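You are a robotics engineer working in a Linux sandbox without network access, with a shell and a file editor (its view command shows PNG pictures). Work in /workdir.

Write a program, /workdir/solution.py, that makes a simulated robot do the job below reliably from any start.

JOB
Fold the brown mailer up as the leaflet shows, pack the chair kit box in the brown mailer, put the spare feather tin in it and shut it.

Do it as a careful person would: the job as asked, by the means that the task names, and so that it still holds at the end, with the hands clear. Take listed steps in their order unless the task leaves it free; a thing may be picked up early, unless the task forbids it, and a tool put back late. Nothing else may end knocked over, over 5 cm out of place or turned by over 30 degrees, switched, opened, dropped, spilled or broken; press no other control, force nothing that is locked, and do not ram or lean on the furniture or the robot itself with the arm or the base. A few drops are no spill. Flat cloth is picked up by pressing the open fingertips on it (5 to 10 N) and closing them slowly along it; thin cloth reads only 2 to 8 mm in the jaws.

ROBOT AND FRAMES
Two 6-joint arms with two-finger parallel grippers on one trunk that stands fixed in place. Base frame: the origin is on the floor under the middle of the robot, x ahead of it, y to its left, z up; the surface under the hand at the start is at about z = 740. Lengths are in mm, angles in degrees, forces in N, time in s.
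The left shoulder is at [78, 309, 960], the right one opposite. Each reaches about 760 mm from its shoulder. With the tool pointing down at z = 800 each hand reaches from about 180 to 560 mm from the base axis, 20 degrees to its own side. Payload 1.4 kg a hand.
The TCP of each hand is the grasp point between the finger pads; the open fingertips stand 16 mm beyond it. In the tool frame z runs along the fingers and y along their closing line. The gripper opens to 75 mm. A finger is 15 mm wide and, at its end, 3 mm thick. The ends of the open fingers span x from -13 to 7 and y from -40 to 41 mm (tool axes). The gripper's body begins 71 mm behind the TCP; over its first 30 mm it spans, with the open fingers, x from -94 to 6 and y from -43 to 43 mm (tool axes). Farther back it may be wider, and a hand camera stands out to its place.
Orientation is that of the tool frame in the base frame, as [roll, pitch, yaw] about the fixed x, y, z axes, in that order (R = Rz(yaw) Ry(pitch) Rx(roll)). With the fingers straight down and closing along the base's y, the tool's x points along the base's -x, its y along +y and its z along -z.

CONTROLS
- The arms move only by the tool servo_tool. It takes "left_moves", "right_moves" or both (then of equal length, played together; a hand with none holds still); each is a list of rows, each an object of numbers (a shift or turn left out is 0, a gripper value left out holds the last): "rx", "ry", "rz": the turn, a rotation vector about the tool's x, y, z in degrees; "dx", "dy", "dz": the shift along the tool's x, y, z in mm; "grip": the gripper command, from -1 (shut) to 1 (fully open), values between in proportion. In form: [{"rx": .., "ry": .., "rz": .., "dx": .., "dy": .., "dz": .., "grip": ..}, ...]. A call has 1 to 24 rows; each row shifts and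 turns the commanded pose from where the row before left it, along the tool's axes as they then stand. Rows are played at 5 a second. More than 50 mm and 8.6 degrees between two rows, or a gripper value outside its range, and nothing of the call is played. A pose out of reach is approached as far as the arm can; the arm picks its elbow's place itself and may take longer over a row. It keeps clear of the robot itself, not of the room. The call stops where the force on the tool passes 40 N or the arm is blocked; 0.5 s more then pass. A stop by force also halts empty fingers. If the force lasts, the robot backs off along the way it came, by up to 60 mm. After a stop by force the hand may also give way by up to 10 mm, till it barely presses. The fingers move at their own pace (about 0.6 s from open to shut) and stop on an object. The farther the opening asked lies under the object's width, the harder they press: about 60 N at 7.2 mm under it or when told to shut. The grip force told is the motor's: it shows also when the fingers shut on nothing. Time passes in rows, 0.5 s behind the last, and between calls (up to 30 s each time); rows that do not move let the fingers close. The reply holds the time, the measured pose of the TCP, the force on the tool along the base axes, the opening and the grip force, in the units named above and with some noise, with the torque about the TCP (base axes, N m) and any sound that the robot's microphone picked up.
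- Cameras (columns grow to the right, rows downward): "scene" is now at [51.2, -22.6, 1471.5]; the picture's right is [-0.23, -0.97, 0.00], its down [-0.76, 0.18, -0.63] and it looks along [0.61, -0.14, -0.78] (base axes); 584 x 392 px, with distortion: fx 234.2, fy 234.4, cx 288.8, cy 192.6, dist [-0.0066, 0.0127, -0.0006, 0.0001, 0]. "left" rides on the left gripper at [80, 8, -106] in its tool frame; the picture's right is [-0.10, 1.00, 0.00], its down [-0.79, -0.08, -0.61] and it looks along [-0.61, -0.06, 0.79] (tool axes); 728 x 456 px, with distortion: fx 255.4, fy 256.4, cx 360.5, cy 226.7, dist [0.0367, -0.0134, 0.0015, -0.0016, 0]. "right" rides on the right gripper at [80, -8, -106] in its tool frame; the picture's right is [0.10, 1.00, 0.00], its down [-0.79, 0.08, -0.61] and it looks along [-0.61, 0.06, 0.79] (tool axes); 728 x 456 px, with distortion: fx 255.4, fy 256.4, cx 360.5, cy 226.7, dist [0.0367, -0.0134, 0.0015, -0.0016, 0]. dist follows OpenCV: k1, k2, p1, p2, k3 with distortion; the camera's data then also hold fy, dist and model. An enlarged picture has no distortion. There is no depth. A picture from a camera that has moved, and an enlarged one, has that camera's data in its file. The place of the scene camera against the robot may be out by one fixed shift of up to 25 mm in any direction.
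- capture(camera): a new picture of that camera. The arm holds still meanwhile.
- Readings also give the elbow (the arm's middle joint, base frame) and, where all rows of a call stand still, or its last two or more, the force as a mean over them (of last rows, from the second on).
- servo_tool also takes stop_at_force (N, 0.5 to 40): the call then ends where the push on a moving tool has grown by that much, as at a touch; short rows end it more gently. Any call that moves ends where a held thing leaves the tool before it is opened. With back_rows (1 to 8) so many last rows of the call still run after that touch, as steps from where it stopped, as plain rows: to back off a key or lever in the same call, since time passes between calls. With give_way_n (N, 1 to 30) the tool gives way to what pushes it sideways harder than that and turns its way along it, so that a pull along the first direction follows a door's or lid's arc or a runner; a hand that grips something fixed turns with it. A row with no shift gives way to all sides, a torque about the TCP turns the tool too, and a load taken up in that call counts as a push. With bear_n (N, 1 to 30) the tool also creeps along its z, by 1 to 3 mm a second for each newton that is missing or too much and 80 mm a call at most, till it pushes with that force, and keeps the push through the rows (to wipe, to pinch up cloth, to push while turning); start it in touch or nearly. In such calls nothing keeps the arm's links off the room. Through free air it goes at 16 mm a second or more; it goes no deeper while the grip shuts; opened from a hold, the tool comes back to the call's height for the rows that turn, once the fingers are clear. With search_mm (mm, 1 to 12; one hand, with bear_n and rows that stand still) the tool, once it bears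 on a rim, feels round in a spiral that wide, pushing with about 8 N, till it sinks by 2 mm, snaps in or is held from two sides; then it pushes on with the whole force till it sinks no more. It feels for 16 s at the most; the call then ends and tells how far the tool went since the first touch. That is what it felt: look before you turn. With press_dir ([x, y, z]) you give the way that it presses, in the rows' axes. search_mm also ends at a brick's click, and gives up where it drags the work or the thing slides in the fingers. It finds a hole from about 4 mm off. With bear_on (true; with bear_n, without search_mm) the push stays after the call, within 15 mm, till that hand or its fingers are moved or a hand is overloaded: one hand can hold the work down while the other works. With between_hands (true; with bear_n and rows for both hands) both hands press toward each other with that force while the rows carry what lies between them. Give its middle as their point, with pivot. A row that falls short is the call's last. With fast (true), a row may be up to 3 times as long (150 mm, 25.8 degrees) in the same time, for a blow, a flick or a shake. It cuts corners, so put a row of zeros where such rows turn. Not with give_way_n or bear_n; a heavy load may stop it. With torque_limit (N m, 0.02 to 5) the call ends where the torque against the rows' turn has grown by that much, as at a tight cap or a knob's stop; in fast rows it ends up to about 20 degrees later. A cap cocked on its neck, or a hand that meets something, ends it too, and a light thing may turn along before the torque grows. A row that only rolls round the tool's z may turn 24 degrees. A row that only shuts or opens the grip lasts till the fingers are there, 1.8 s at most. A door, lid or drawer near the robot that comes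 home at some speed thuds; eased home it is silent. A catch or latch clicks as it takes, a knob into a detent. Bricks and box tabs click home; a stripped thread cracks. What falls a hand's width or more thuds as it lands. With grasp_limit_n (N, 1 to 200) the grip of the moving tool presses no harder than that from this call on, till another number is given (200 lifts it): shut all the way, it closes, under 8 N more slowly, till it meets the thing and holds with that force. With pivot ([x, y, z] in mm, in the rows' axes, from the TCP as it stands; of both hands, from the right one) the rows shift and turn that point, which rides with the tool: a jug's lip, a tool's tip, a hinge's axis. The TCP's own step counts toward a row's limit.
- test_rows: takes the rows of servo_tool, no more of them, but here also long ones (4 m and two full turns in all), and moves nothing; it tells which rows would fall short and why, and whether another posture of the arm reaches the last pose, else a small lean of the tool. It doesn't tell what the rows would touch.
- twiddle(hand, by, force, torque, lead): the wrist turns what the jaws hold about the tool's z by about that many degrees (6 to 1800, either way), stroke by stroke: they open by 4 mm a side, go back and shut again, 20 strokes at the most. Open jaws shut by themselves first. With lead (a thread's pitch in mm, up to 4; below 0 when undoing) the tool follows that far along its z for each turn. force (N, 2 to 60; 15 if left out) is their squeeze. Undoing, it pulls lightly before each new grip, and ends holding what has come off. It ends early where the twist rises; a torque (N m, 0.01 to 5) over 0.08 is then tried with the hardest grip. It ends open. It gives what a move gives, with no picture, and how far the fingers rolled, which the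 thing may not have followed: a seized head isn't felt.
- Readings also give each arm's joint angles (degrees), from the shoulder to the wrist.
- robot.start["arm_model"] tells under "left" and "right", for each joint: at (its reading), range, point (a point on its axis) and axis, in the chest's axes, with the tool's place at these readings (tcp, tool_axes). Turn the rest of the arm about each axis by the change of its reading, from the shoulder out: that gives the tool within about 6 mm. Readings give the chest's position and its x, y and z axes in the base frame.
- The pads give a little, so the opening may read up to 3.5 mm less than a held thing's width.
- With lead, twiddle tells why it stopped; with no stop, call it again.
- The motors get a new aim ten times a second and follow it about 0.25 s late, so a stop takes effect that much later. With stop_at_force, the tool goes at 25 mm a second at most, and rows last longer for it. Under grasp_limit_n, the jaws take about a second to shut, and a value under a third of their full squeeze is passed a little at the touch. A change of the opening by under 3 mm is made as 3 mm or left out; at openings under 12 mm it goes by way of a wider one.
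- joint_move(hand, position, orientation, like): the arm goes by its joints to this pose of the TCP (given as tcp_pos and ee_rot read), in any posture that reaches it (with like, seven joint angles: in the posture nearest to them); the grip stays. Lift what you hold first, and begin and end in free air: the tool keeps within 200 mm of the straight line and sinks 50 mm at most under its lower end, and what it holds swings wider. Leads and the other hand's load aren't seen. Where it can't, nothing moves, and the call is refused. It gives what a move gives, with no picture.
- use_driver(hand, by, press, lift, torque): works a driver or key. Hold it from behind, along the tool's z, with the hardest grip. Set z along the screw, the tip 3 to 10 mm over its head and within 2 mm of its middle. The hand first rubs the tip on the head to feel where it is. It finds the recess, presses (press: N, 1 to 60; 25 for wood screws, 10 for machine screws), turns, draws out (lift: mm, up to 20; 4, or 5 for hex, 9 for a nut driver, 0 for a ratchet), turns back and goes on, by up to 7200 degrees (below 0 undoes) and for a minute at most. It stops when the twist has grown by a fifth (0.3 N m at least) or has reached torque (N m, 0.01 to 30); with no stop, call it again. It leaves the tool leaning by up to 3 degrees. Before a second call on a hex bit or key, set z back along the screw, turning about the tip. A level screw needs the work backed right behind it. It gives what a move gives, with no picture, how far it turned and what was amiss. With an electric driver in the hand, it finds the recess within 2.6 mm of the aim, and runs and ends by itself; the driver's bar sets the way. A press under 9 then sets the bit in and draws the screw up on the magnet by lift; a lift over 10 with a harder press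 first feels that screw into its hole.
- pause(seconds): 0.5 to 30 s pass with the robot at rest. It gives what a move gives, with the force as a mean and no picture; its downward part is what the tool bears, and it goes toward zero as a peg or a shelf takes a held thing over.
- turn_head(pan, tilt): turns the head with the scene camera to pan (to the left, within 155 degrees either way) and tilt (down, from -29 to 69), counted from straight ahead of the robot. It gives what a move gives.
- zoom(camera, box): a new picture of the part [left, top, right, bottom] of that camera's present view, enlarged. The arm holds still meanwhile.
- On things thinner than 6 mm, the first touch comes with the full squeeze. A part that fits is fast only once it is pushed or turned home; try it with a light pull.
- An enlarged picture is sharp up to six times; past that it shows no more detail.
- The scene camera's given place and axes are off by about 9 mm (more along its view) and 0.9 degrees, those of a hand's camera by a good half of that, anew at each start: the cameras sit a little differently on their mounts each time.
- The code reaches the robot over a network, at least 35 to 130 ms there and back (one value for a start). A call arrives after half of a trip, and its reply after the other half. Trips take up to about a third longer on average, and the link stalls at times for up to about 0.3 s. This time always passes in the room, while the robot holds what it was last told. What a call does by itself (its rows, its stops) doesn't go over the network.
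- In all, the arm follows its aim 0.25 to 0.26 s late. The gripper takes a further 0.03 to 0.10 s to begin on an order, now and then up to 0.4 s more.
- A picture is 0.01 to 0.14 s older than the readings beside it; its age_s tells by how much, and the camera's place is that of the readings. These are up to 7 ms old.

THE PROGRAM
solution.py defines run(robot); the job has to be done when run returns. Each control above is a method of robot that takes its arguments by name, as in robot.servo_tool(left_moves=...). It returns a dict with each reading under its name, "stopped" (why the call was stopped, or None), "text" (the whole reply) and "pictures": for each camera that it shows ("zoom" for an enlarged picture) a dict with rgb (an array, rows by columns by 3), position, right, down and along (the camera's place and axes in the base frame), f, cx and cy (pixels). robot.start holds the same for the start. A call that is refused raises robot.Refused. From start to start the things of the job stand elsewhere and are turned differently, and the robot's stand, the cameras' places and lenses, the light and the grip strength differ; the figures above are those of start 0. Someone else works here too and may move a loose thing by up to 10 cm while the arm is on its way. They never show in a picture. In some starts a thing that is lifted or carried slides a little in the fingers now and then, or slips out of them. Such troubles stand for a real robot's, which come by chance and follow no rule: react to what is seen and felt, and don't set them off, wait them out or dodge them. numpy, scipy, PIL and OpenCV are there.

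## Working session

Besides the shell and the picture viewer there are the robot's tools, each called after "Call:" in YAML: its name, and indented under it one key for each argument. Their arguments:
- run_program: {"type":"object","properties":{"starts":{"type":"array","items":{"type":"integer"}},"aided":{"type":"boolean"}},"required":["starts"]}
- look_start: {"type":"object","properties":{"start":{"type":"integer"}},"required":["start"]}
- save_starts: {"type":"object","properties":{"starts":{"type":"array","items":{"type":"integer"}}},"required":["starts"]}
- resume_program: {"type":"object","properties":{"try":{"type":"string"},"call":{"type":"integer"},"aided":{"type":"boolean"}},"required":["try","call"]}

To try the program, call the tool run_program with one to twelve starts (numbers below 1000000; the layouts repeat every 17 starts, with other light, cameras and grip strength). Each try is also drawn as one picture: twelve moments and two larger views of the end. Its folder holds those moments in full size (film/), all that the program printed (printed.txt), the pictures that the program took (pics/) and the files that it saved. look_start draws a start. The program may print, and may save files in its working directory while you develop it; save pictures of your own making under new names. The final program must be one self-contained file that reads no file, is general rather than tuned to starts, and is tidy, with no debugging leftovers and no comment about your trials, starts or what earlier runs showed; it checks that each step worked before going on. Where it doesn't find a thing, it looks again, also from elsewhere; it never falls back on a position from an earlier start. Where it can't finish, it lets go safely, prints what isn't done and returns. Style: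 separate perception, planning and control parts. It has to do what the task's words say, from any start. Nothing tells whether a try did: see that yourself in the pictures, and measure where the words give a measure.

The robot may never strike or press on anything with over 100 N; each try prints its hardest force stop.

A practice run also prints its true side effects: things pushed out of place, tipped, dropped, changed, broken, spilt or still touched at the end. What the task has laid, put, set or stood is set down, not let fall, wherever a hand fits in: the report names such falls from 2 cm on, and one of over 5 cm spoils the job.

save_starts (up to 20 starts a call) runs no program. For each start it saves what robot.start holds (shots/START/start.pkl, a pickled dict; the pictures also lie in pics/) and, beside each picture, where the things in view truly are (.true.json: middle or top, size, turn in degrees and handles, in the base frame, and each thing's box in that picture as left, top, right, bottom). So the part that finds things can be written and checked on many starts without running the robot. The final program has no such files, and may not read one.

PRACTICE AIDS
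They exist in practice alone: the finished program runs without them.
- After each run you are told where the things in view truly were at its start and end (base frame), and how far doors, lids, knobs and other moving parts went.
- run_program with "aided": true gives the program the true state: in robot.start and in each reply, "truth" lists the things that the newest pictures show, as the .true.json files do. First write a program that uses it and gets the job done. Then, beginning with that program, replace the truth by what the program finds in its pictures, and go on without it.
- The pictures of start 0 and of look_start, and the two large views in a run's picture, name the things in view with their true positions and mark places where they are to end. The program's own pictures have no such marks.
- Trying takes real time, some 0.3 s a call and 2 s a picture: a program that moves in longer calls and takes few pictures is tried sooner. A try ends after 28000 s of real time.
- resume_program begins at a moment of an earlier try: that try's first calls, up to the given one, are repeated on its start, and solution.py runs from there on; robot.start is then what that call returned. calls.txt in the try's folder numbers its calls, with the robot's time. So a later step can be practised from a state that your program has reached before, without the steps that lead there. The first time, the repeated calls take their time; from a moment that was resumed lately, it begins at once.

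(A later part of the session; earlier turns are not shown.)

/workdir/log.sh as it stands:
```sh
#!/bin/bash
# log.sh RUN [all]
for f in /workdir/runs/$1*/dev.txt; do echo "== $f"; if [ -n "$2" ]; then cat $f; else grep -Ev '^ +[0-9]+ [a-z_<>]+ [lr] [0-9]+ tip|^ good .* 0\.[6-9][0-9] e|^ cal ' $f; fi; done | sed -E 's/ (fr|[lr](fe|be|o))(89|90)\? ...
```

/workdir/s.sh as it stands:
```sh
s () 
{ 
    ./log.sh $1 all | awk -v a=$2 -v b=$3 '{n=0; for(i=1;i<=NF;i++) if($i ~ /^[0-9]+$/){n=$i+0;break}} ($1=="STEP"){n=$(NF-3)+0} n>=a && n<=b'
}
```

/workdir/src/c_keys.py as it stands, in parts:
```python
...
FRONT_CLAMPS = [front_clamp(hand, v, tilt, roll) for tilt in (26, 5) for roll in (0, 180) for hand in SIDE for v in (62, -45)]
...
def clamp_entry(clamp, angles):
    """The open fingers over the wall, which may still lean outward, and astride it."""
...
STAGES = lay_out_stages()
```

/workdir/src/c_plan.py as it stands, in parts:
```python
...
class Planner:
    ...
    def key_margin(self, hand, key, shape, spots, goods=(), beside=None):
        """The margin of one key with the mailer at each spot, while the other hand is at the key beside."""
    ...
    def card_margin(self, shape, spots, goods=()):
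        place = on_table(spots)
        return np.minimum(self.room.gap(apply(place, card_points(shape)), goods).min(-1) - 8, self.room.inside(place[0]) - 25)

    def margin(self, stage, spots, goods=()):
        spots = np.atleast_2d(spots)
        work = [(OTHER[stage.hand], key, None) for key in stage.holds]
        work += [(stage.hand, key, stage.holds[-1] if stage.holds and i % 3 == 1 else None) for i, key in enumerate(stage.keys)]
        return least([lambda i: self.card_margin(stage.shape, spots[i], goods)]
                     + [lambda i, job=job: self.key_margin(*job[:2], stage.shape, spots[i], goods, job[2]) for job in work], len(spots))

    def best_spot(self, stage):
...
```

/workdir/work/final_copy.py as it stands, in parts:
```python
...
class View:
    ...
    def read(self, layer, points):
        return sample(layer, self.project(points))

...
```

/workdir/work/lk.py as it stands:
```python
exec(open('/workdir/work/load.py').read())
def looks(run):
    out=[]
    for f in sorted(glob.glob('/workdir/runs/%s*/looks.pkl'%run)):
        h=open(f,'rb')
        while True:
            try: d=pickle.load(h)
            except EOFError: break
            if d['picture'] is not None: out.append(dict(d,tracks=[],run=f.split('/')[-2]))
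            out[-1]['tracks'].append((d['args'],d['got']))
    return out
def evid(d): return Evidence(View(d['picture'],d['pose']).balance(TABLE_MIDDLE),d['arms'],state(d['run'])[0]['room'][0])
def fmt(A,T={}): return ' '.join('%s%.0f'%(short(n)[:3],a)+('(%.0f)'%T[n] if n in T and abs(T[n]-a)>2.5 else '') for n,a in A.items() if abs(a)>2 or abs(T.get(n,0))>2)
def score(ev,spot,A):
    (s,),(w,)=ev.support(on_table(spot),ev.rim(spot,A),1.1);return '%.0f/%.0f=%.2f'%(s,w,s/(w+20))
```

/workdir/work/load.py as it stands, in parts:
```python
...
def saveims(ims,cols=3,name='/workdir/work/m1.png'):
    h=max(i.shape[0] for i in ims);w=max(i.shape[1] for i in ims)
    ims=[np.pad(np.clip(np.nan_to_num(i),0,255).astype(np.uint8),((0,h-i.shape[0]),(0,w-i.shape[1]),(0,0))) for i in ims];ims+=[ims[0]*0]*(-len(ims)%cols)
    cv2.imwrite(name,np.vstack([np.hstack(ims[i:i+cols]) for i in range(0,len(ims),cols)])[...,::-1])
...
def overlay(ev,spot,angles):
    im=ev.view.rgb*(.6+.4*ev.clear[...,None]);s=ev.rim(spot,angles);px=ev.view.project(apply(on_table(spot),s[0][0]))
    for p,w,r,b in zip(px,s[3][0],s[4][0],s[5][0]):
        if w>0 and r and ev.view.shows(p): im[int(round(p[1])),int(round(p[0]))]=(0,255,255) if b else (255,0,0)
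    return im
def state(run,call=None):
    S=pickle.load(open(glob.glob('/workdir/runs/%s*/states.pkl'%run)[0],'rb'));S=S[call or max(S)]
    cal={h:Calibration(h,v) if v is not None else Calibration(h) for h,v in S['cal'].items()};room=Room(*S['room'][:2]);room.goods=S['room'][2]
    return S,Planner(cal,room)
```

```bash
cd /workdir/work; cat > t2.py <<'E'
exec(open('lk.py').read())
S,P=state('112_start66',182)
print(S['spot'],fmt(S['angles']),P.room.leaflet,P.room.table,P.room.goods,[c.values[4] for c in P.calibrations.values()])
for n,st in STAGES.items():
    t=time.time();b=P.best_spot(st);print(n,b,P.margin(st,[b,S['spot']]),'%.1f'%(time.time()-t))
st=STAGES['front ear',-1];b=P.best_spot(st);sh=S['angles']
print('card',P.card_margin(sh,np.linspace(S['spot'],b,7)))
for c in FRONT_CLAMPS:
    print(tuple(c),[P.key_margin(c.hand,k,sh,np.linspace(S['spot'],b,3)) for k in (c.key,clamp_entry(c,sh)[0])])
E
timeout 500 python t2.py; sed -n '/^def trunk_gap/,/^# ----/p' ../src/a_model.py; grep -n "PLATE\|TRUNK" ../src/a_model.py
```

```text
[ 321.4 -169.    -2.2] fro58 bac96 lbe-34 rbe-35 lfe-2 rfe-2 [422.  190.3   2. ] [ 104.  -650.7] {'kit': array([332.5, 212.8, -72. ]), 'tin': array([197.5,  94.3,   0. ])} [array([ 7.4, -0.3,  7.8,  0. , -1.3, -0.1]), array([-7.4,  0.3,  4.6,  0.2, -0.9,  0.2])]
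back [ 314. -175.   -7.] [10.  -3.3] 0.7
('front ear', -1) [ 364. -136.    4.] [ 10.  -10.2] 0.8
('back ear', -1) [ 339. -136.   -3.] [10. 10.] 0.5
('inner', -1) [ 353. -136.   -2.] [  3.7 -25.2] 0.8
('front ear', 1) [ 389. -170.   23.] [ 10. -28.] 0.7
('back ear', 1) [ 324. -361.    7.] [  9.6 -95.3] 0.5
('inner', 1) [ 383. -190.    9.] [  9.3 -24.9] 0.8
tuck [ 367. -141.    4.] [ 10. -28.] 0.8
pack [369. -89.  32.] [ 10.  -17.9] 0.3
('wing', 1) [357. -79.  15.] [10.   1.9] 0.8
('wing', -1) [352. -68.  17.] [10. 10.] 0.0
lid [342. -54.  17.] [ 10.  -11.8] 0.1
card [22.2 16.1 11.4  7.2  3.  -1.1 -5.2]
('left', 'front', 62, 26, 0) [array([11.7, 12. , 12.8]), array([34.9, 48.6, 48.8])]
('left', 'front', -45, 26, 0) [array([19.6, 19.9, 20.1]), array([32.4, 37.7, 38.7])]
('right', 'front', 62, 26, 0) [array([-25.9, -25.8, -24.6]), array([23.7, 24.8, 24.3])]
('right', 'front', -45, 26, 0) [array([-13.4, -16.6, -19.6]), array([29.9, 34.6, 33.7])]
('left', 'front', 62, 26, 180) [array([-28.4, -28.7, -28.9]), array([-30.5, -30.8, -31.1])]
('left', 'front', -45, 26, 180) [array([-36.9, -37.1, -37.3]), array([-38.7, -38.9, -39.2])]
('right', 'front', 62, 26, 180) [array([21.9, 21.7, 20.8]), array([21.8, 27.9, 34.8])]
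('right', 'front', -45, 26, 180) [array([-26.6, -27.3, -28. ]), array([-4.3, -5.6, -6.9])]
('left', 'front', 62, 5, 0) [array([8. , 8.3, 8.6]), array([29.2, 29.9, 30.3])]
('left', 'front', -45, 5, 0) [array([-11.8, -11.8, -11.8]), array([-11.8, -11.8, -11.8])]
('right', 'front', 62, 5, 0) [array([-25.8, -27.3, -28.7]), array([24.8, 23.2, 22.6])]
('right', 'front', -45, 5, 0) [array([16.6, 13.7,  9.5]), array([44.4, 43.8, 42.1])]
('left', 'front', 62, 5, 180) [array([-30.5, -30.8, -31. ]), array([-32.5, -32.8, -33.1])]
('left', 'front', -45, 5, 180) [array([-37.4, -37.7, -37.9]), array([-39.1, -39.4, -39.7])]
('right', 'front', 62, 5, 180) [array([-5.3, -5.3, -4.4]), array([23.6, 25. , 26. ])]
('right', 'front', -45, 5, 180) [array([-22.5, -24.4, -26.1]), array([-2.3,  0.8,  4. ])]
def trunk_gap(hand, q, width):
    """How far a joint aim stays from the zone that the robot keeps free around its own body."""
    points, radii = arm_shape(hand, forward(hand, q), width)
    points, radii = points[..., :-8, :], np.maximum(radii[:-8] - 6, 0)
    plate = box_gap(points - [0, 0, 824], [162, 431, 32])
    column = np.hypot(np.hypot(points[..., 0] - 35, np.abs(points[..., 1]) - 300),
                      np.maximum(np.abs(points[..., 2] - 921) - 71, 0)) - 80
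    return (np.minimum(plate, column) - radii).min(-1) - 4


# ---------------------------------------------------------------- the mailer
135:PLATE = mesh(range(60, 161, 20), range(-420, 421, 20), [856])
```

```bash
cd /workdir; . s.sh; s 112_start64 60 182 | grep -v "good\|park\|approach\|transfer\|pick_up\|crack_front\|anchor" | grep -v "roll.*lead \[-\?[0-9] -\?[0-9] -\?[0-9]\]" | sed 's/lead.*F/F/' | cut -c1-130
```

```text
 look 61 0.72:248 [361 -107 48] e[-0 -0 0] 
STEP 2 fold the front wall up call 61 t=82.1 real 103 
 look 63 0.63:124 [359 -105 48] e[0.8 -0 0 ] 
 65 place_blank l 30 tip [-63 28 59] F [-1 0 -2] w 75.1
 look 66 0.53:68 [318 -122 48] e[0.4 -0.6 -0.1] 
 look 69 0.76:171 [317 -122 48] e[-0.4 -0.6 -0.1] 
 look 85 0.72:166/0.71:162 [317 -123 48] e[0.6 -1.4 -0.1] fr23(19)
STEP 2 fold the front wall up call 85 t=142.0 real 161 
 look 87 0.72:176 [317 -122 48] e[0.6 -0.8 -0.1] fr23(19)
 88 roll_front_wall r 21 tip [-71 -59 22] F [-3 -0 17] w 59.4
 look 91 0.71:176/0.72:178 [320 -120 48] e[0.6 -1.6 0.2] fr28(25)
STEP 2 fold the front wall up call 91 t=158.1 real 182 
 look 93 0.72:170 [320 -120 48] e[0.6 -1.6 0.2] fr28(25)
 94 roll_front_wall r 21 tip [-67 -35 21] F [3 -2 15] w 58.1
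 look 97 0.73:178/0.73:178 [324 -115 48] e[1.4 -0.4 0.5] fr31
STEP 2 fold the front wall up call 97 t=174.1 real 197 
 look 99 0.72:176 [324 -115 48] e[1.4 -0.4 0.5] fr31
 100 roll_front_wall r 22 tip [-65 -36 21] F [-3 -0 8] w 56.7
 look 103 0.74:183/0.73:181 [329 -109 49] e[0.9 -0.4 -0.1] fr33
STEP 2 fold the front wall up call 103 t=190.1 real 211 
 look 105 0.73:182 [329 -109 49] e[0.9 -0.6 -0.1] fr33
 106 roll_front_wall r 22 tip [-63 -59 21] F [2 -3 15] w 55.6
 look 109 0.74:188/0.75:191 [332 -103 49] e[-0.1 -0.6 0.4] fr36(34)
STEP 2 fold the front wall up call 109 t=206.5 real 228 
 look 111 0.74:187 [332 -104 49] e[0.7 -1.4 0.4] fr36(34)
 112 roll_front_wall r 23 tip [-61 -59 21] F [-5 0 18] w 55.9
 look 115 0.75:194/0.75:195 [336 -97 50] e[0.5 -1 0.4] fr36
STEP 2 fold the front wall up call 115 t=222.8 real 245 
 set_aside 115 tin
 look 117 0.75:245 [336 -97 50] e[0.5 -1 0.4] fr37
 look 128 0.76:246 [336 -97 50] e[0.5 -1 0.4] fr37
 set_aside 129 tin
 look 139 0.75:244 [336 -97 50] e[0.5 -1 0.4] fr37
 MOVED 141 chair kit box [374 287 751] [-25 30 0]
 MOVED 141 spare feather tin [321 175 749] [-46 22 0]
 look 142 0.74:162 [336 -97 50] e[0.5 -1.2 0.4] fr37
 >> 143 stopped in row 24 (right hand): the force on the tool passed its limit at 40 N (the readings are from after the stop); the
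TROUBLE 143 the right hand was stopped: stopped in row 24 (right hand): the force on the tool passed its limit at 40 N (the readin
 144 back_off r 10 tip [-36 -58 67] F [7 -1 -2] w 68.6
 look 145 0.68:145/0.69:145/0.69:147/0.68:143 [343 -89 50] e[1.3 -1.7 0.7] fr38
 look 149 0.76:251/0.75:250/0.75:251/0.75:249 [341 -89 50] e[-0.3 -0.9 0.4] fr39
STEP 2 fold the front wall up call 150 t=296.0 real 311 
 look 153 0.65:121 [342 -89 50] e[0.5 -1.1 0.4] fr39
 155 place_blank l 28 tip [-60 29 59] F [-2 -6 -1] w 75.1
 look 156 0.59:81 [300 -108 50] e[0.1 -0.5 -0.3] fr39
 look 159 0.73:168 [300 -108 50] e[0.9 -0.7 -0.3] fr39
 161 roll_front_wall r 32 tip [-57 -59 19] F [-4 -1 20] w 47.0
 look 165 0.73:180/0.75:180 [306 -102 51] e[0.9 -0.7 0.2] fr90(45) lfe0(-23)
STEP 3 fold the back wall up call 165 t=340.1 real 349 
 take 165 ('left', 'front', -45, 26, 0)
 look 167 0.68:211 [306 -102 51] e[0.9 -0.7 0.2] fr90(45)
 look 171 0.45:45 [307 -102 51] e[1.5 -0.5 0.5] fr90(45) lfe0(-23)
 172 take l 16 tip [-53 -44 31] F [0 0 -0] w 0.0
 173 take l 8 tip [-53 -44 30] F [0 0 -0] w 0.5
TROUBLE 173 the fingers missed the wall ['prepare', 'g', 'take']
 174 let_go l 16 tip [-55 -45 82] F [1 1 -1] w 44.3
 look 175 0.43:45/0.42:49/0.31:15/0.40:24/0.27:16 [300 -100 51] e[-5.3 1.1 -0.2] fr48(43) ba3(-0) lfe0(-23) lbe19(0) rw3?
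 look 178 0.64:200/0.68:208/0.76:225/0.44:107/0.41:110 [305 -102 51] e[-0.1 -0.3 0.4] fr45 tu-5? lbe8? rw-4?
STEP 2 fold the front wall up call 179 t=380.5 real 414 
 look 181 0.73:173 [305 -102 51] e[-0.1 -0.3 0.4] fr45 tu-5? lfe0(-23) lbe8(0) rw-4(0)
```

```bash
cd /workdir; ls runs/112_start64/pics | grep scene.png | head -0; ls runs/112_start64/pics/*zoom.png | wc -l; cd work; cat > t3.py <<'E'
exec(open('lk.py').read())
L={d['n']:d for d in looks('112_start64')}
ims=[]
for n in (159,165,167):
    d=L[n];ims.append(overlay(evid(d),d['ts'],{**d['ta']})[::1,::1])
L={d['n']:d for d in looks('112_start54')}
d=L[223];print(d['tracks'][0][0][2:],[ (fmt(t[1][1]),t[1][2:]) for t in d['tracks']]);ims.append(overlay(evid(d),d['ts'],{**d['tracks'][0][1][1],**d['ta']}))
saveims(ims,2)
E
timeout 300 python t3.py; sed -n '/^class Evidence/,$p' ../src/b_see.py
```

```text
96
class Evidence:
    """What one picture says for or against a guess at the mailer's place and hinge angles."""

    def __init__(self, view, hiding, table_corner):
        height, width = view.light.shape
        self.view, self.clear = view, np.ones((height, width), np.float32)
        for points, radii in hiding:
            depths = (points - view.pose[0]) @ view.pose[1][:, 2]
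            for pixel, depth, radius in zip(view.project(points), depths, radii):
                if depth > 45:
                    cv2.circle(self.clear, (int(pixel[0]), int(pixel[1])), int((radius + 9) * view.picture['f'] / depth), 0, -1)
        self.table = np.clip(1.5 - 3 * view.brown, 0, 1) * np.clip(view.light * 5 - 1.5, 0, 1)
        self.card = np.clip(3 * view.brown - 1, 0, 1)
        # The floor is as brown as the card, so only brown that lies over the table counts against an outline.
        top = view.project(mesh(*zip(table_corner + 10, table_corner + TABLE_SIZE - 10), [TABLE_Z])[[0, 1, 3, 2]])
        self.stray_card = self.card * cv2.fillPoly(np.zeros((height, width), np.uint8), [top.astype(np.int32)], 1)
        layers = cv2.GaussianBlur(np.dstack([np.log(view.light), 0.3 * view.brown]), (0, 0), 0.8)
        dy, dx = np.gradient(layers, axis=(0, 1))
        pixels, ridges = np.float32(np.mgrid[:height, :width][::-1].transpose(1, 2, 0)), []
        for angle in np.arange(DIRECTIONS) * 180 / DIRECTIONS:
            c, s = np.float32(cosd(angle)), np.float32(sind(angle))
            across, along = norm(dx * c + dy * s), norm(dy * c - dx * s)
            beside = [cv2.remap(across, pixels + np.float32([k * c, k * s]), None, cv2.INTER_LINEAR) for k in (-1, 1)]
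            ridges.append((across >= np.maximum(*beside)) * (along < 0.5 * across) * across ** 2 / (across ** 2 + 0.025 ** 2))
        self.ridges = {blur: np.array([np.minimum(cv2.GaussianBlur(r, (0, 0), blur) * 2.5 * blur, 1) for r in ridges])
                       for blur in (2.5, 1.1)}

    def rim(self, spot, angles):
        """The rim samples in the mailer's frame for a batch of guesses, and how each should look."""
        panel, local, outward, crease = CARD_SAMPLES
        count = max([np.size(a) for a in angles.values()] + [1])
        poses = panel_poses({name: np.broadcast_to(angles.get(name, 0), count) for name in PANELS})
        p = np.stack([np.broadcast_to(pose[0], (count, 3)) for pose in poses.values()], 1).astype(np.float32)
        R = np.stack([np.broadcast_to(pose[1], (count, 3, 3)) for pose in poses.values()], 1).astype(np.float32)
        eye = apply(inverse(on_table(spot)), self.view.pose[0][None])[0].astype(np.float32)
        points, out = p[:, panel] + turn(R[:, panel], np.float32(local)), turn(R[:, panel], np.float32(outward))
        face = R[..., 2][:, panel] * np.float32(np.sign(local[:, 2:] - CARD / 2))
        face_seen, cut_seen = ((eye - points) * face).sum(-1) > 0, ((eye - points) * out).sum(-1) > 0
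        bend = np.stack([np.broadcast_to(np.abs(angles.get(name, 0)), count) for name in PANELS], 1)[:, crease]
        weight = (face_seen | cut_seen) * np.where(crease < 0, 1, np.clip(bend / 40 - 0.4, 0, 1))
        own_eye = turn(tr(R), eye - p)[:, :, None]
        ray = (points[:, None] - p[:, :, None]) @ R - own_eye
        t = (CARD / 2 - own_eye[..., 2]) / (ray[..., 2] + 1e-6)
        miss = beside_outline(own_eye[..., :2] + t[..., None] * ray[..., :2])
        other = np.arange(len(PANELS))[:, None] != panel
        weight = weight * ~(other & (miss < 0.5) & (t > 0) & (t < 1)).any(1)
        backed = (other & (miss < 3.5) & (t > 0)).any(1) | (crease >= 0) & face_seen
        rim = face_seen != cut_seen
        return points, np.cross(face, out), np.where(face_seen[..., None], out, face), weight, rim, backed

    def support(self, place, samples, blur):
        """How well the picture bears out these samples with the mailer at that pose, and the most that it could."""
        points, tangent, away, weight, rim, backed = samples
        pixels, along, outward = (self.view.project(apply(place, points + d)) for d in (0, tangent, away))
        along = along - pixels
        length = norm(along) + 1e-6
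        across = np.stack([-along[..., 1], along[..., 0]], -1) / length[..., None]
        across = across * np.sign(((outward - pixels) * across).sum(-1))[..., None]
        direction = np.round(np.arctan2(across[..., 1], across[..., 0]) * DIRECTIONS / np.pi).astype(int) % DIRECTIONS
        ridges, height = self.ridges[blur], len(self.clear)
        edge = sample(ridges.reshape(-1, ridges.shape[2]), pixels + direction[..., None] * [0, height])
        inside, outside = (pixels + k * (blur + 1.4) * across for k in (-1, 1))
        table_out = sample(self.table, outside)
        score = np.where(rim, 1, 0.4) * (edge - 0.3) - sample(self.table, inside) \
            + np.where(rim & ~backed, table_out * sample(self.card, inside) - 0.6 * sample(self.stray_card, outside), -0.5 * table_out * ~rim)
        weight = weight * sample(self.clear, pixels) * np.minimum(length / np.median(length), 1)
        return np.nansum(score * weight, -1), np.nansum((np.where(rim, 0.7, 0.28) + (rim & ~backed)) * weight, -1)


Track = namedtuple('Track', 'score fit spot angles')


def track_mailer(picture, spot, angles, loose, slack):
    """Refines the mailer's spot (within slack: mm, degrees) and the loose hinges (name: degrees either way)."""
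    first_spot, first, angles = spot, dict(angles), dict(angles)

    def slide(reach, step, blur):
        spots = spot + mesh(*(np.arange(-np.ceil(r / s), np.ceil(r / s) + 1) * s for r, s in zip(reach, step)))
        samples = picture.rim(spot, angles)
        keep = np.flatnonzero(samples[3][0] > 0)[::min(1 + len(spots) // 700, 6)]
        samples = [a[0, keep] for a in samples]
        score = np.concatenate([picture.support(on_table(part), samples, blur)[0] for part in np.array_split(spots, 1 + len(spots) // 500)])
        return spots[np.argmax(score - (((spots - first_spot) / [slack[0], slack[0], slack[1]]) ** 2).sum(1))]

    def unlikelihood(guess):
        return 3 * sum(((guess.get(name, 0) - first.get(name, 0)) / loose[name]) ** 2 for name in loose)

    def swing(mix, offsets, blur):
        guesses = {name: angles.get(name, 0) + mix.get(name, 0) * offsets for name in PANELS}
        score = picture.support(on_table(spot), picture.rim(spot, guesses), blur)[0] - unlikelihood(guesses)
        best = np.argmax(np.where(np.minimum(guesses['front'], guesses['back']) < -3, -np.inf, score))
        angles.update({name: guesses[name][best] for name in mix})

    mixes = [{name: 1} for name in PANELS if name in loose]
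    mixes += [{parent: 1, child: ratio} for parent, child, ratio in (('back', 'lid', -1.4), ('back', 'lid', -1), ('lid', 'tuck', -1))
              if parent in loose and child in loose]
    coarse = np.clip(slack[0] / 12, 3, 11)
    spot = slide((slack[0], slack[0], slack[1]), (coarse, coarse, coarse / 2), 2.5)
    for blur, share in ((2.5, 1), (2.5, 0.5), (1.1, 0.8), (1.1, 0)):
        for mix in mixes:
            name = next(iter(mix))
            step = {'back': 0.4, 'lid': 0.5}.get(name, 1) * blur * len(mix)
            n = max(4, int(loose[name] * share / step))
            swing(mix, np.arange(-n, n + 1) * step, blur)
        spot = slide(vec(2, 2, 1) * (blur - 0.3), vec(1, 1, 0.4) * (blur - 0.3), blur)
    (score,), (most,) = picture.support(on_table(spot), picture.rim(spot, angles), 1.1)
    return Track(score - unlikelihood(angles), score / (most + 20), spot, angles)Traceback (most recent call last):
  File "/workdir/work/t3.py", line 7, in <module>
    d=L[223];print(d['tracks'][0][0][2:],[ (fmt(t[1][1]),t[1][2:]) for t in d['tracks']]);ims.append(overlay(evid(d),d['ts'],{**d['tracks'][0][1][1],**d['ta']}))
                                            ~~~^^^^^^^^^
  File "<string>", line 13, in fmt
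AttributeError: 'numpy.float64' object has no attribute 'items'. Did you mean: 'item'?
```

View /workdir/work/m1.png

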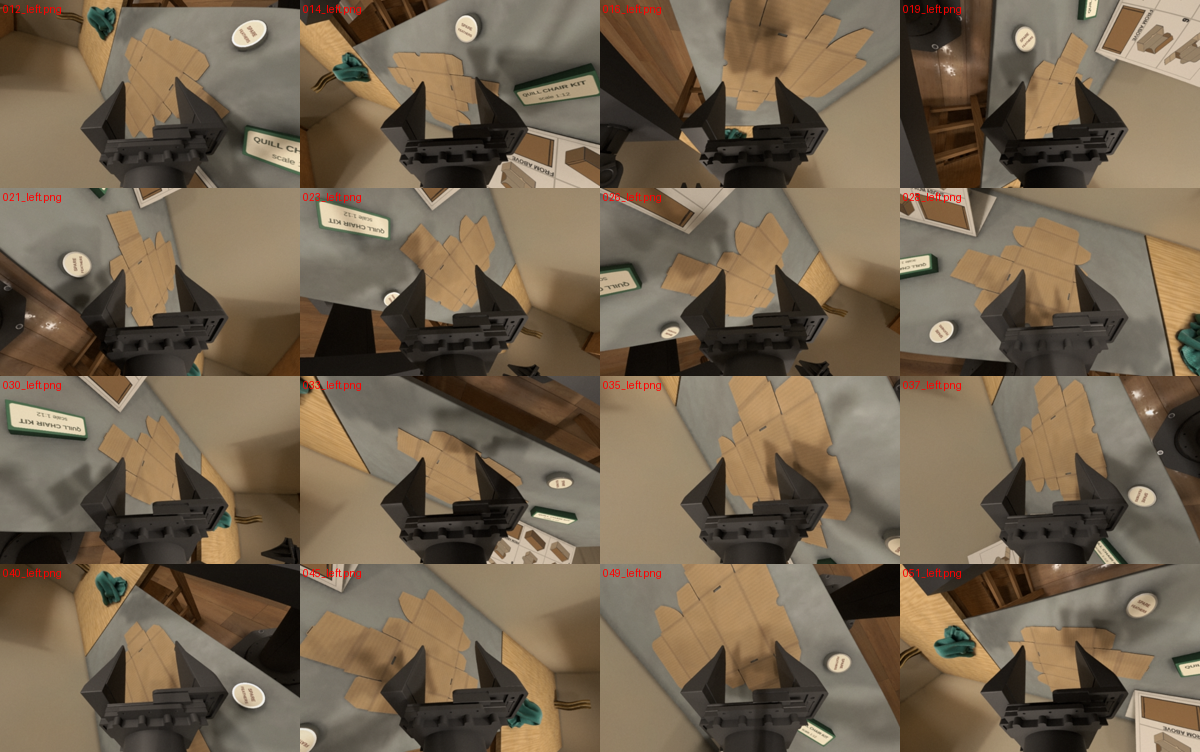

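```bash
cd /workdir; ls; cat build.sh; wc -l src/*; cat src/a_model.py
```

```text
brief.sh
build.sh
log.sh
pics
runs
s.sh
shots
solution.py
src
start0
work
#!/bin/bash
# usage: build.sh            -> final;   build.sh "dict(until=3)" -> dev
cd /workdir
python - "$1" <<'P'
import glob,sys
s='\n\n\n'.join(open(f).read().strip('\n') for f in sorted(glob.glob('src/[a-e]_*.py')))+'\n'
if sys.argv[1]: s+=open('src/z_dev.py').read()+'\n'+(sys.argv[1] if 'CFG' in sys.argv[1] else 'CFG = '+sys.argv[1])+'\n'
open('solution.py','w').write(s);compile(s,'solution.py','exec')
P
   422 src/a_model.py
   363 src/b_see.py
   124 src/b_zeyes.py
   377 src/c_keys.py
   275 src/c_plan.py
   362 src/d_move.py
   286 src/e_job.py
   143 src/z_dev.py
  2352 total
"""Folds a die-cut mailer, packs the kit box and the tin in it and shuts it.

The file has five parts: models, perception, planning, control and the job itself.
Lengths are in mm, angles in degrees and forces in N. A pose is a pair (point, rotation matrix).
The mailer's frame lies under the middle of its base: u (x) runs towards the lid, v (y) to the left.
"""
import re
from collections import Counter, namedtuple
from contextlib import suppress
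from functools import partial
from itertools import product

import cv2
import numpy as np
from scipy import ndimage
from scipy.optimize import least_squares
from scipy.spatial import ConvexHull, cKDTree
from scipy.spatial.transform import Rotation

# ======================================================================================
# Models: geometry, the arms and the mailer
# ======================================================================================

X, Y, Z = np.eye(3)
WORLD = np.zeros(3), np.eye(3)
TABLE_Z = 740.0
SIDE = {'left': 1, 'right': -1}
OTHER = {'left': 'right', 'right': 'left'}


class Trouble(Exception):
    """A step could not be done as planned."""


class NoWay(Trouble):
    """A good cannot be carried from where it lies to where it should go."""


def vec(*a):
    return np.array(a, float)


def sind(a):
    return np.sin(np.radians(a))


def cosd(a):
    return np.cos(np.radians(a))


def norm(v):
    return np.linalg.norm(v, axis=-1)


def wrap(a, period=360):
    return (a + period / 2) % period - period / 2


def rot(axis, deg):
    """Rotation about a unit axis; deg may be an array."""
    K = np.array([[0, -axis[2], axis[1]], [axis[2], 0, -axis[0]], [-axis[1], axis[0], 0]], float)
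    a = np.radians(deg)[..., None, None]
    return np.eye(3) + np.sin(a) * K + (1 - np.cos(a)) * (K @ K)


def from_rvec(v):
    return Rotation.from_rotvec(np.radians(v)).as_matrix()


def rvec(R):
    return np.degrees(Rotation.from_matrix(R).as_rotvec())


def turn(R, v):
    return (R @ np.asarray(v)[..., None])[..., 0]


def tr(R):
    return np.swapaxes(R, -1, -2)


def chain(a, b):
    return a[0] + turn(a[1], b[0]), a[1] @ b[1]


def inverse(a):
    return -turn(tr(a[1]), a[0]), tr(a[1])


def apply(pose, points):
    return points @ tr(pose[1]) + pose[0][..., None, :]


def on_table(spot):
    """The pose of a spot (x, y, yaw) on the table, or of an array of them."""
    spot = np.asarray(spot, float)
    return spot * [1, 1, 0] + TABLE_Z * Z, rot(Z, spot[..., 2])


def apart(a, b):
    """How far spots are from each other, a degree counting as three millimetres."""
    return norm((a - b) * [1, 1, 3])


def mesh(*axes):
    return np.stack(np.meshgrid(*axes, indexing='ij'), -1).reshape(-1, len(axes)).astype(float)


def between(a, b, t):
    return a[0] + (b[0] - a[0]) * t, a[1] @ from_rvec(rvec(a[1].T @ b[1]) * t)


def steps_needed(a, b, step, degrees):
    return max(1, int(np.ceil(max(norm(b[0] - a[0]) / step, norm(rvec(a[1].T @ b[1])) / degrees))))


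def box_gap(points, half):
    """Signed distance from a box about the origin."""
    d = np.abs(points) - half
    return norm(np.maximum(d, 0)) + np.minimum(d.max(-1), 0)


def tool(azimuth, tilt, roll=0):
    """Fingers pointing down and leaning by tilt towards the azimuth; at roll 0 the camera trails."""
    return rot(Z, azimuth) @ rot(Y, 180 - tilt) @ rot(Z, roll)


# ---------------------------------------------------------------- arms

TIP = vec(0.5, 0, 16)
JOINT_RANGE = np.array([[-148, 173], [-88, 118], [26, 168], [-88, 88], [2, 178], [-118, 118]], float)
JOINT_STIFFNESS = vec(85, 70, 75, 18, 19, 20)
FLANGE = vec(44, 0, 166.3)
TOOL_AXES = np.array([[0, 0, 1], [0, 1, 0], [-1, 0, 0]], float)
PLATE = mesh(range(60, 161, 20), range(-420, 421, 20), [856])
UPPER_ARM, FOREARM = 264, np.hypot(245, 60)
Posture = namedtuple('Posture', 'p R joints axes')


def shoulder(hand):
    return vec(60, 300 * SIDE[hand], 960)


def forward(hand, q):
    """The tool's pose and the joints' places and axes; q may be an array of joint vectors."""
    s = SIDE[hand]
    R1 = rot(Z, -s * q[..., 0])
    R2, R3 = R1 @ rot(Y, q[..., 1]), R1 @ rot(Y, q[..., 1] + q[..., 2] - 90)
    R4 = R3 @ rot(Y, q[..., 3])
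    R5 = R4 @ rot(Z, s * (q[..., 4] - 90))
    R = R5 @ rot(X, -s * q[..., 5]) @ TOOL_AXES
    p2 = shoulder(hand) + R1 @ [20, 0, 0]
    p3 = p2 + R2 @ [0, 0, UPPER_ARM]
    p4 = p3 + R3 @ [245, 0, 60]
    p5 = p4 + R4 @ [74, 0, 0]
    pitch = R1[..., 1]
    return Posture(p5 + R @ FLANGE, R, np.stack([p2 - R1 @ [20, 0, 0], p2, p3, p4, p5, p5], -2),
                   np.stack([-s * R1[..., 2], pitch, pitch, pitch, s * R4[..., 2], -s * R5[..., 0]], -2))


def solve(hand, pose):
    """Joint angles for a pose; beyond reach the arm is stretched, which JOINT_RANGE rules out."""
    s, (p, R) = SIDE[hand], pose
    w = p - R @ FLANGE - shoulder(hand)
    pan = np.degrees(np.arctan2(w[..., 1], w[..., 0]))
    z = turn(rot(Z, -pan), R[..., 2])
    yaw = np.degrees(np.arcsin(np.clip(z[..., 1], -1, 1)))
    dip = np.degrees(np.arctan2(-z[..., 2], z[..., 0]))
    out, up = np.hypot(w[..., 0], w[..., 1]) - 20 - 74 * cosd(dip), w[..., 2] + 74 * sind(dip)
    d = np.hypot(out, up)
    inner = np.degrees(np.arccos(np.clip((UPPER_ARM ** 2 + FOREARM ** 2 - d * d) / (2 * UPPER_ARM * FOREARM), -1, 1)))
    lift = np.degrees(np.arccos(np.clip((UPPER_ARM ** 2 + d * d - FOREARM ** 2) / (2 * UPPER_ARM * d), -1, 1)))
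    q2 = np.degrees(np.arctan2(out, up)) - lift
    q3 = 180 - inner + np.degrees(np.arctan2(60, 245))
    roll = tr(rot(Z, pan) @ rot(Y, dip) @ rot(Z, yaw)) @ R @ TOOL_AXES.T
    q6 = -s * np.degrees(np.arctan2(roll[..., 2, 1], roll[..., 1, 1]))
    return np.stack([-s * pan, q2, q3, wrap(dip - q2 - q3 + 90), 90 + s * yaw, q6], -1)


def joint_margin(q):
    return np.minimum(q - JOINT_RANGE[:, 0], JOINT_RANGE[:, 1] - q).min(-1)


def levers(posture, point):
    """How a point of the tool moves with each joint, in metres per radian."""
    return np.cross(posture.axes, point[..., None, :] - posture.joints) / 1000


def gravity_torque(posture):
    J, torque = posture.joints, 0
    links = [(1.47, (J[..., 1, :] + J[..., 2, :]) / 2), (0.98, (J[..., 2, :] + J[..., 3, :]) / 2),
             (0.47, (J[..., 3, :] + J[..., 4, :]) / 2), (0.4, J[..., 4, :]), (0.7, posture.p + posture.R @ [-40, 0, -85])]
    for last, (mass, centre) in enumerate(links, 1):
        torque = torque - 9.81 * mass * levers(posture, centre)[..., 2] * (np.arange(6) <= last)
    return torque


def pressing(hand, q, contact, force):
    """The joint aim at which the soft arm, held at q, pushes with that force at the tool's point."""
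    posture = forward(hand, q)
    return q + np.degrees(turn(levers(posture, posture.p + posture.R @ contact), force) / JOINT_STIFFNESS)


class Calibration:
    """Where a hand and its camera truly are at given joint readings."""
    # Joint offsets, sag per N m, play, the camera's mount (shift, turn) and the arm's base (shift, turn).
    USUAL = np.array([[0] * 6, [0, .06, .06, .4, .3, .05], [0] * 6, [0] * 6, [0] * 6], float)
    SPREAD = np.array([[1, 1, 1, 2.5, 2.5, 2.5], [.01, .05, .05, .3, .3, .3], [.01, .15, .15, .3, .3, .3],
                       [4, 4, 4, .5, .5, .5], [25, 25, 25, 1.2, 1.2, 1.2]], float)
    MIDDLE = vec(350, -100, TABLE_Z)

    def __init__(self, hand, values=USUAL):
        self.hand, self.values, self.fitted = hand, values, values is not self.USUAL
        R = from_rvec(values[4, 3:])
        self.base = self.MIDDLE - R @ self.MIDDLE + values[4, :3], R

    def shifted(self, shift):
        """The same calibration in a world frame whose coordinates are larger by shift."""
        return Calibration(self.hand, self.values + np.r_[np.zeros(24), shift, 0, 0, 0].reshape(5, 6))

    def posture(self, q):
        g = gravity_torque(forward(self.hand, q))
        raw = forward(self.hand, q + self.values[0] + self.values[1] * g + self.values[2] * np.tanh(g / .05))
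        return Posture(*chain(self.base, raw[:2]), apply(self.base, raw.joints), raw.axes @ self.base[1].T)

    def joints_for(self, pose):
        """The joint readings at which the tool truly is at this pose."""
        goal = solve(self.hand, chain(inverse(self.base), pose))
        q = goal - self.values[0]
        for _ in range(2):
            g = gravity_torque(forward(self.hand, q))
            q = goal - self.values[0] - self.values[1] * g - self.values[2] * np.tanh(g / .05)
        return q

    def camera(self, q, mount):
        """The hand camera's pose, given its nominal pose in the tool frame."""
        return chain(self.posture(q)[:2], (mount[0] + self.values[3, :3], from_rvec(self.values[3, 3:]) @ mount[1]))


def skin(corners, step):
    """Points spread over the convex hull of the corners."""
    corners, points = np.array(corners, float), []
    for a, b, c in corners[ConvexHull(corners).simplices]:
        n = int(max(norm(b - a), norm(c - a), norm(c - b)) / step) + 1
        i, j = np.mgrid[:n + 1, :n + 1]
        points.append(a + np.outer(i[i + j <= n] / n, b - a) + np.outer(j[i + j <= n] / n, c - a))
    points = np.vstack([corners] + points)
    return np.vstack([corners, points[np.unique(np.round(points / step), axis=0, return_index=True)[1]]])


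# Cross sections of a finger: z, the x of its back, its thickness.
FINGER_SECTIONS = [(16, -5, 2.5), (-11, -26, 7), (-32, -46, 15), (-43, -66, 19), (-49, -93, 22), (-65, -93, 25)]
FINGER_CORNERS = np.array([[(x, y, z) for x in (back, 6) for y in (0, thick)] for z, back, thick in FINGER_SECTIONS], float)
BODY_CORNERS = np.array([(x, y, z) for x in (-94, 6) for y in (-43, 43) for z in (-65, -101)], float)
SKINS = {True: (np.vstack([skin(FINGER_CORNERS[i:i + 2].reshape(-1, 3), step) for i, step in enumerate((6, 8, 12, 14, 14))]),
                skin(BODY_CORNERS, 14)),
         False: (FINGER_CORNERS[[0, 1, 2, 4]].reshape(-1, 3), skin(BODY_CORNERS, 45))}
LINK_RADII = np.r_[[9] * 5, 21, [35] * 3, [39] * 3, [36] * 3, [38] * 8]
ARM_BALLS = 17


def link_balls(hand, posture):
    """Centres of the balls that stand for the camera, the wrist and the forearm."""
    def line(a, b, n):
        return np.moveaxis(np.linspace(a, b, n), 0, -2)
    elbow, wrist, hub = (posture.joints[..., i, :] for i in (2, 3, 4))
    pitch, motor, z = posture.axes[..., 3, :], posture.axes[..., 4, :] * SIDE[hand], posture.R[..., 2]
    camera = apply(posture, np.linspace([0, 0, -121], [86, 8 * SIDE[hand], -121], 6))
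    return np.concatenate([camera, line(hub + 35 * motor, hub + 80 * motor, 3), line(wrist - 18 * pitch, wrist + 18 * pitch, 3),
                           line(hub - 10 * z, hub + 60 * z, 3), line(wrist, elbow, 8)], -2)


def arm_shape(hand, posture, width, fine=False):
    """Points and radii that cover the hand and the forearm."""
    finger, body = SKINS[fine]
    finger = finger + Y * width / 2
    points = apply(posture, np.vstack([finger, finger * [1, -1, 1], body]))
    return np.concatenate([points, link_balls(hand, posture)], -2), np.r_[np.zeros(points.shape[-2]), LINK_RADII]


def trunk_gap(hand, q, width):
    """How far a joint aim stays from the zone that the robot keeps free around its own body."""
    points, radii = arm_shape(hand, forward(hand, q), width)
    points, radii = points[..., :-8, :], np.maximum(radii[:-8] - 6, 0)
    plate = box_gap(points - [0, 0, 824], [162, 431, 32])
    column = np.hypot(np.hypot(points[..., 0] - 35, np.abs(points[..., 1]) - 300),
                      np.maximum(np.abs(points[..., 2] - 921) - 71, 0)) - 80
    return (np.minimum(plate, column) - radii).min(-1) - 4


# ---------------------------------------------------------------- the mailer

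CARD = 3.0
WALL = 65.0
Panel = namedtuple('Panel', 'outline parent hinge axis')


def mirrored(half):
    return half + [(u, -v) for u, v in half[::-1]]


def cut_panels():
    """The panels of the flat blank. Those of the two sides are named (part, +1) and (part, -1)."""
    def strip(u, v0, v1):
        return [(-u, v0), (u, v0), (u, v1), (-u, v1)]
    panels = {
        'base': Panel(strip(51.5, -103.3, 103.3), None, None, None),
        'front': Panel(mirrored([(-116.4, 100), (-51.5, 100)]), 'base', vec(-51.5, 0, 1.5), Y),
        'back': Panel(mirrored([(51.5, 100), (116.5, 100)]), 'base', vec(51.5, 0, 1.5), -Y),
        'lid': Panel(mirrored([(116.5, 92.3), (216.3, 92.3)]), 'back', vec(116.5, 0, 1.5), -Y),
        'tuck': Panel(mirrored([(216.3, 87.2), (251.8, 87.2), (260.8, 85.4), (268.5, 80.4), (273.5, 72.8), (275.3, 63.9)]),
                      'lid', vec(216.3, 0, 1.5), -Y)}
    ear = [(54.9, 100), (114.5, 100), (113, 121.7), (98.3, 146.8), (59.1, 146.8), (54.9, 141)]
    inner = [(-48.5, 175.2), (48.5, 175.2), (45.7, 237.2), (10, 237.2), (8.2, 240.5), (-8.2, 240.5), (-10, 237.2), (-45.7, 237.2)]
    wing = [(120.4, 92.3), (120.4, 100), (124.7, 110.6), (130.4, 119.5), (137.6, 128.1), (147.8, 137.4), (161.7, 147.7),
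            (190.1, 147.7), (209.4, 92.3)]
    for s in (1, -1):
        for name, outline, parent, hinge in (
                ('front ear', [(-u, v) for u, v in ear], 'front', 100), ('back ear', ear, 'back', 100),
                ('outer', strip(52.8, 103.3, 168.4), 'base', 103.3), ('top', strip(48.5, 168.4, 175.2), ('outer', s), 168.4),
                ('inner', inner, ('top', s), 175.2), ('wing', wing, 'lid', 92.3)):
            panels[name, s] = Panel([(u, s * v) for u, v in outline], parent, vec(0, s * hinge, 1.5), s * X)
    return panels


def outline_distances(outline):
    """Distance from a panel's outline on a 1 mm grid over the blank, zero inside."""
    outside = np.ones((600, 520), np.uint8)
    cv2.fillPoly(outside, [np.round((np.array(outline) + [180, 300]) * 16).astype(np.int32)], 0, shift=4)
    return ndimage.distance_transform_edt(outside).astype(np.float32)


PANELS = cut_panels()
PANEL_DISTANCE = np.array([outline_distances(panel.outline) for panel in PANELS.values()])
HALF_OUTLINE = [(-105.7, 0), (-107.1, 5.4), (-111, 9.4), (-116.4, 10.9), (-116.4, 100), (-114.5, 100), (-113, 121.7),
                (-98.3, 146.8), (-59.1, 146.8), (-52.8, 146.8), (-52.8, 168.4), (-48.5, 168.4), (-45.7, 237.2), (-10, 237.2),
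                (-8.2, 240.5), (8.2, 240.5), (10, 237.2), (45.7, 237.2), (48.5, 168.4), (52.8, 168.4), (52.8, 146.8),
                (59.1, 146.8), (98.3, 146.8), (113, 121.7), (114.5, 100)] \
    + PANELS['wing', 1].outline[1:] + [(216.3, 92.3)] + PANELS['tuck'].outline[:6]
BLANK_OUTLINE = np.array(mirrored(HALF_OUTLINE)[:-1])
KIT_SIZE, TIN_SIZE = vec(105, 46, 22), vec(45, 45, 19)


SIDE_PARTS = 'outer', 'top', 'inner'


def locked_side(s):
    """The hinge angles that a finished side wall holds fast."""
    return {'front': 90, 'back': 90, ('front ear', s): 90, ('back ear', s): 90, ('outer', s): 90, ('top', s): 82, ('inner', s): 97}


def is_locked(angles, s):
    return angles.get(('outer', s), 0) > 82 and angles.get(('top', s), 0) + angles.get(('inner', s), 0) > 160


def springy(angles, reach):
    """The hinges that a touch may have moved, each with this reach."""
    if angles.get('back', 0) < 3:
        return {'front': reach}
    open_sides = [s for s in (1, -1) if not is_locked(angles, s)]
    names = [*product(('front ear', 'back ear'), open_sides)] + ['front', 'back'] * (len(open_sides) == 2)
    names += [(part, s) for s in open_sides for part in SIDE_PARTS if angles.get(('outer', s), 0) > 15]
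    creased = angles.get('tuck', 0) > 10 or abs(angles.get('lid', 0)) > 8
    wings = {('wing', s): reach if angles.get(('wing', s), 0) < 90 else reach / 3 for s in (1, -1)}
    return {'back': 2.5, **wings, **dict.fromkeys(names, reach), **dict.fromkeys(('lid', 'tuck'), reach if creased else reach / 5)}


def panel_poses(angles):
    """Where each panel is in the mailer's frame, given the hinge angles (0 if not given)."""
    poses = {'base': (np.zeros(3), np.eye(3))}
    for name, panel in PANELS.items():
        if panel.parent:
            R = rot(panel.axis, angles.get(name, 0))
            poses[name] = chain(poses[panel.parent], (panel.hinge - R @ panel.hinge, R))
    return poses


def on_panel(angles, name, u, v, depth=1.5):
    """A point of the blank when folded (depth 0 is the outer face), and the way its inner face looks."""
    p, R = panel_poses(angles)[name]
    return p + R @ [u, v, depth], R[:, 2]


def stacked(poses):
    return np.array([p for p, R in poses.values()]), np.array([R for p, R in poses.values()])


def beside_outline(local):
    """For points given in each panel's own frame: how far they lie outside its outline."""
    rows = np.clip(local[..., 1] + 300.5, 0, 599).astype(int)
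    columns = np.clip(local[..., 0] + 180.5, 0, 519).astype(int)
    return PANEL_DISTANCE[np.arange(len(PANELS))[:, None], rows, columns]


def card_gap(stack, points):
    """Distance of points in the mailer's frame from the nearest card."""
    local = (points - stack[0][:, None]) @ stack[1]
    return np.hypot(beside_outline(local), local[..., 2] - CARD / 2).min(0) - CARD / 2


def edge_samples(outline, step, shortest=0):
    """Points along an outline, and the outward normals there."""
    outline = np.array(outline, float)
    ahead = np.roll(outline, -1, 0)
    sense = np.sign(np.sum(outline[:, 0] * ahead[:, 1] - outline[:, 1] * ahead[:, 0]))
    points, normals = [], []
    for a, b in zip(outline, ahead):
        length = norm(b - a)
        if length > shortest:
            n = max(1, int(length / step))
            points += [[*(a + (b - a) * (k + 0.5) / n), 0] for k in range(n)]
            normals += [vec(b[1] - a[1], a[0] - b[0], 0) * sense / length] * n
    return np.array(points), np.array(normals)



CARD_RIMS = {name: np.vstack([edge_samples(panel.outline, 30, 30)[0].reshape(-1, 3), np.pad(panel.outline, ((0, 0), (0, 1)))])
             for name, panel in PANELS.items()}


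def card_points(angles):
    return np.vstack([apply(pose, CARD_RIMS[name]) for name, pose in panel_poses(angles).items()])
```

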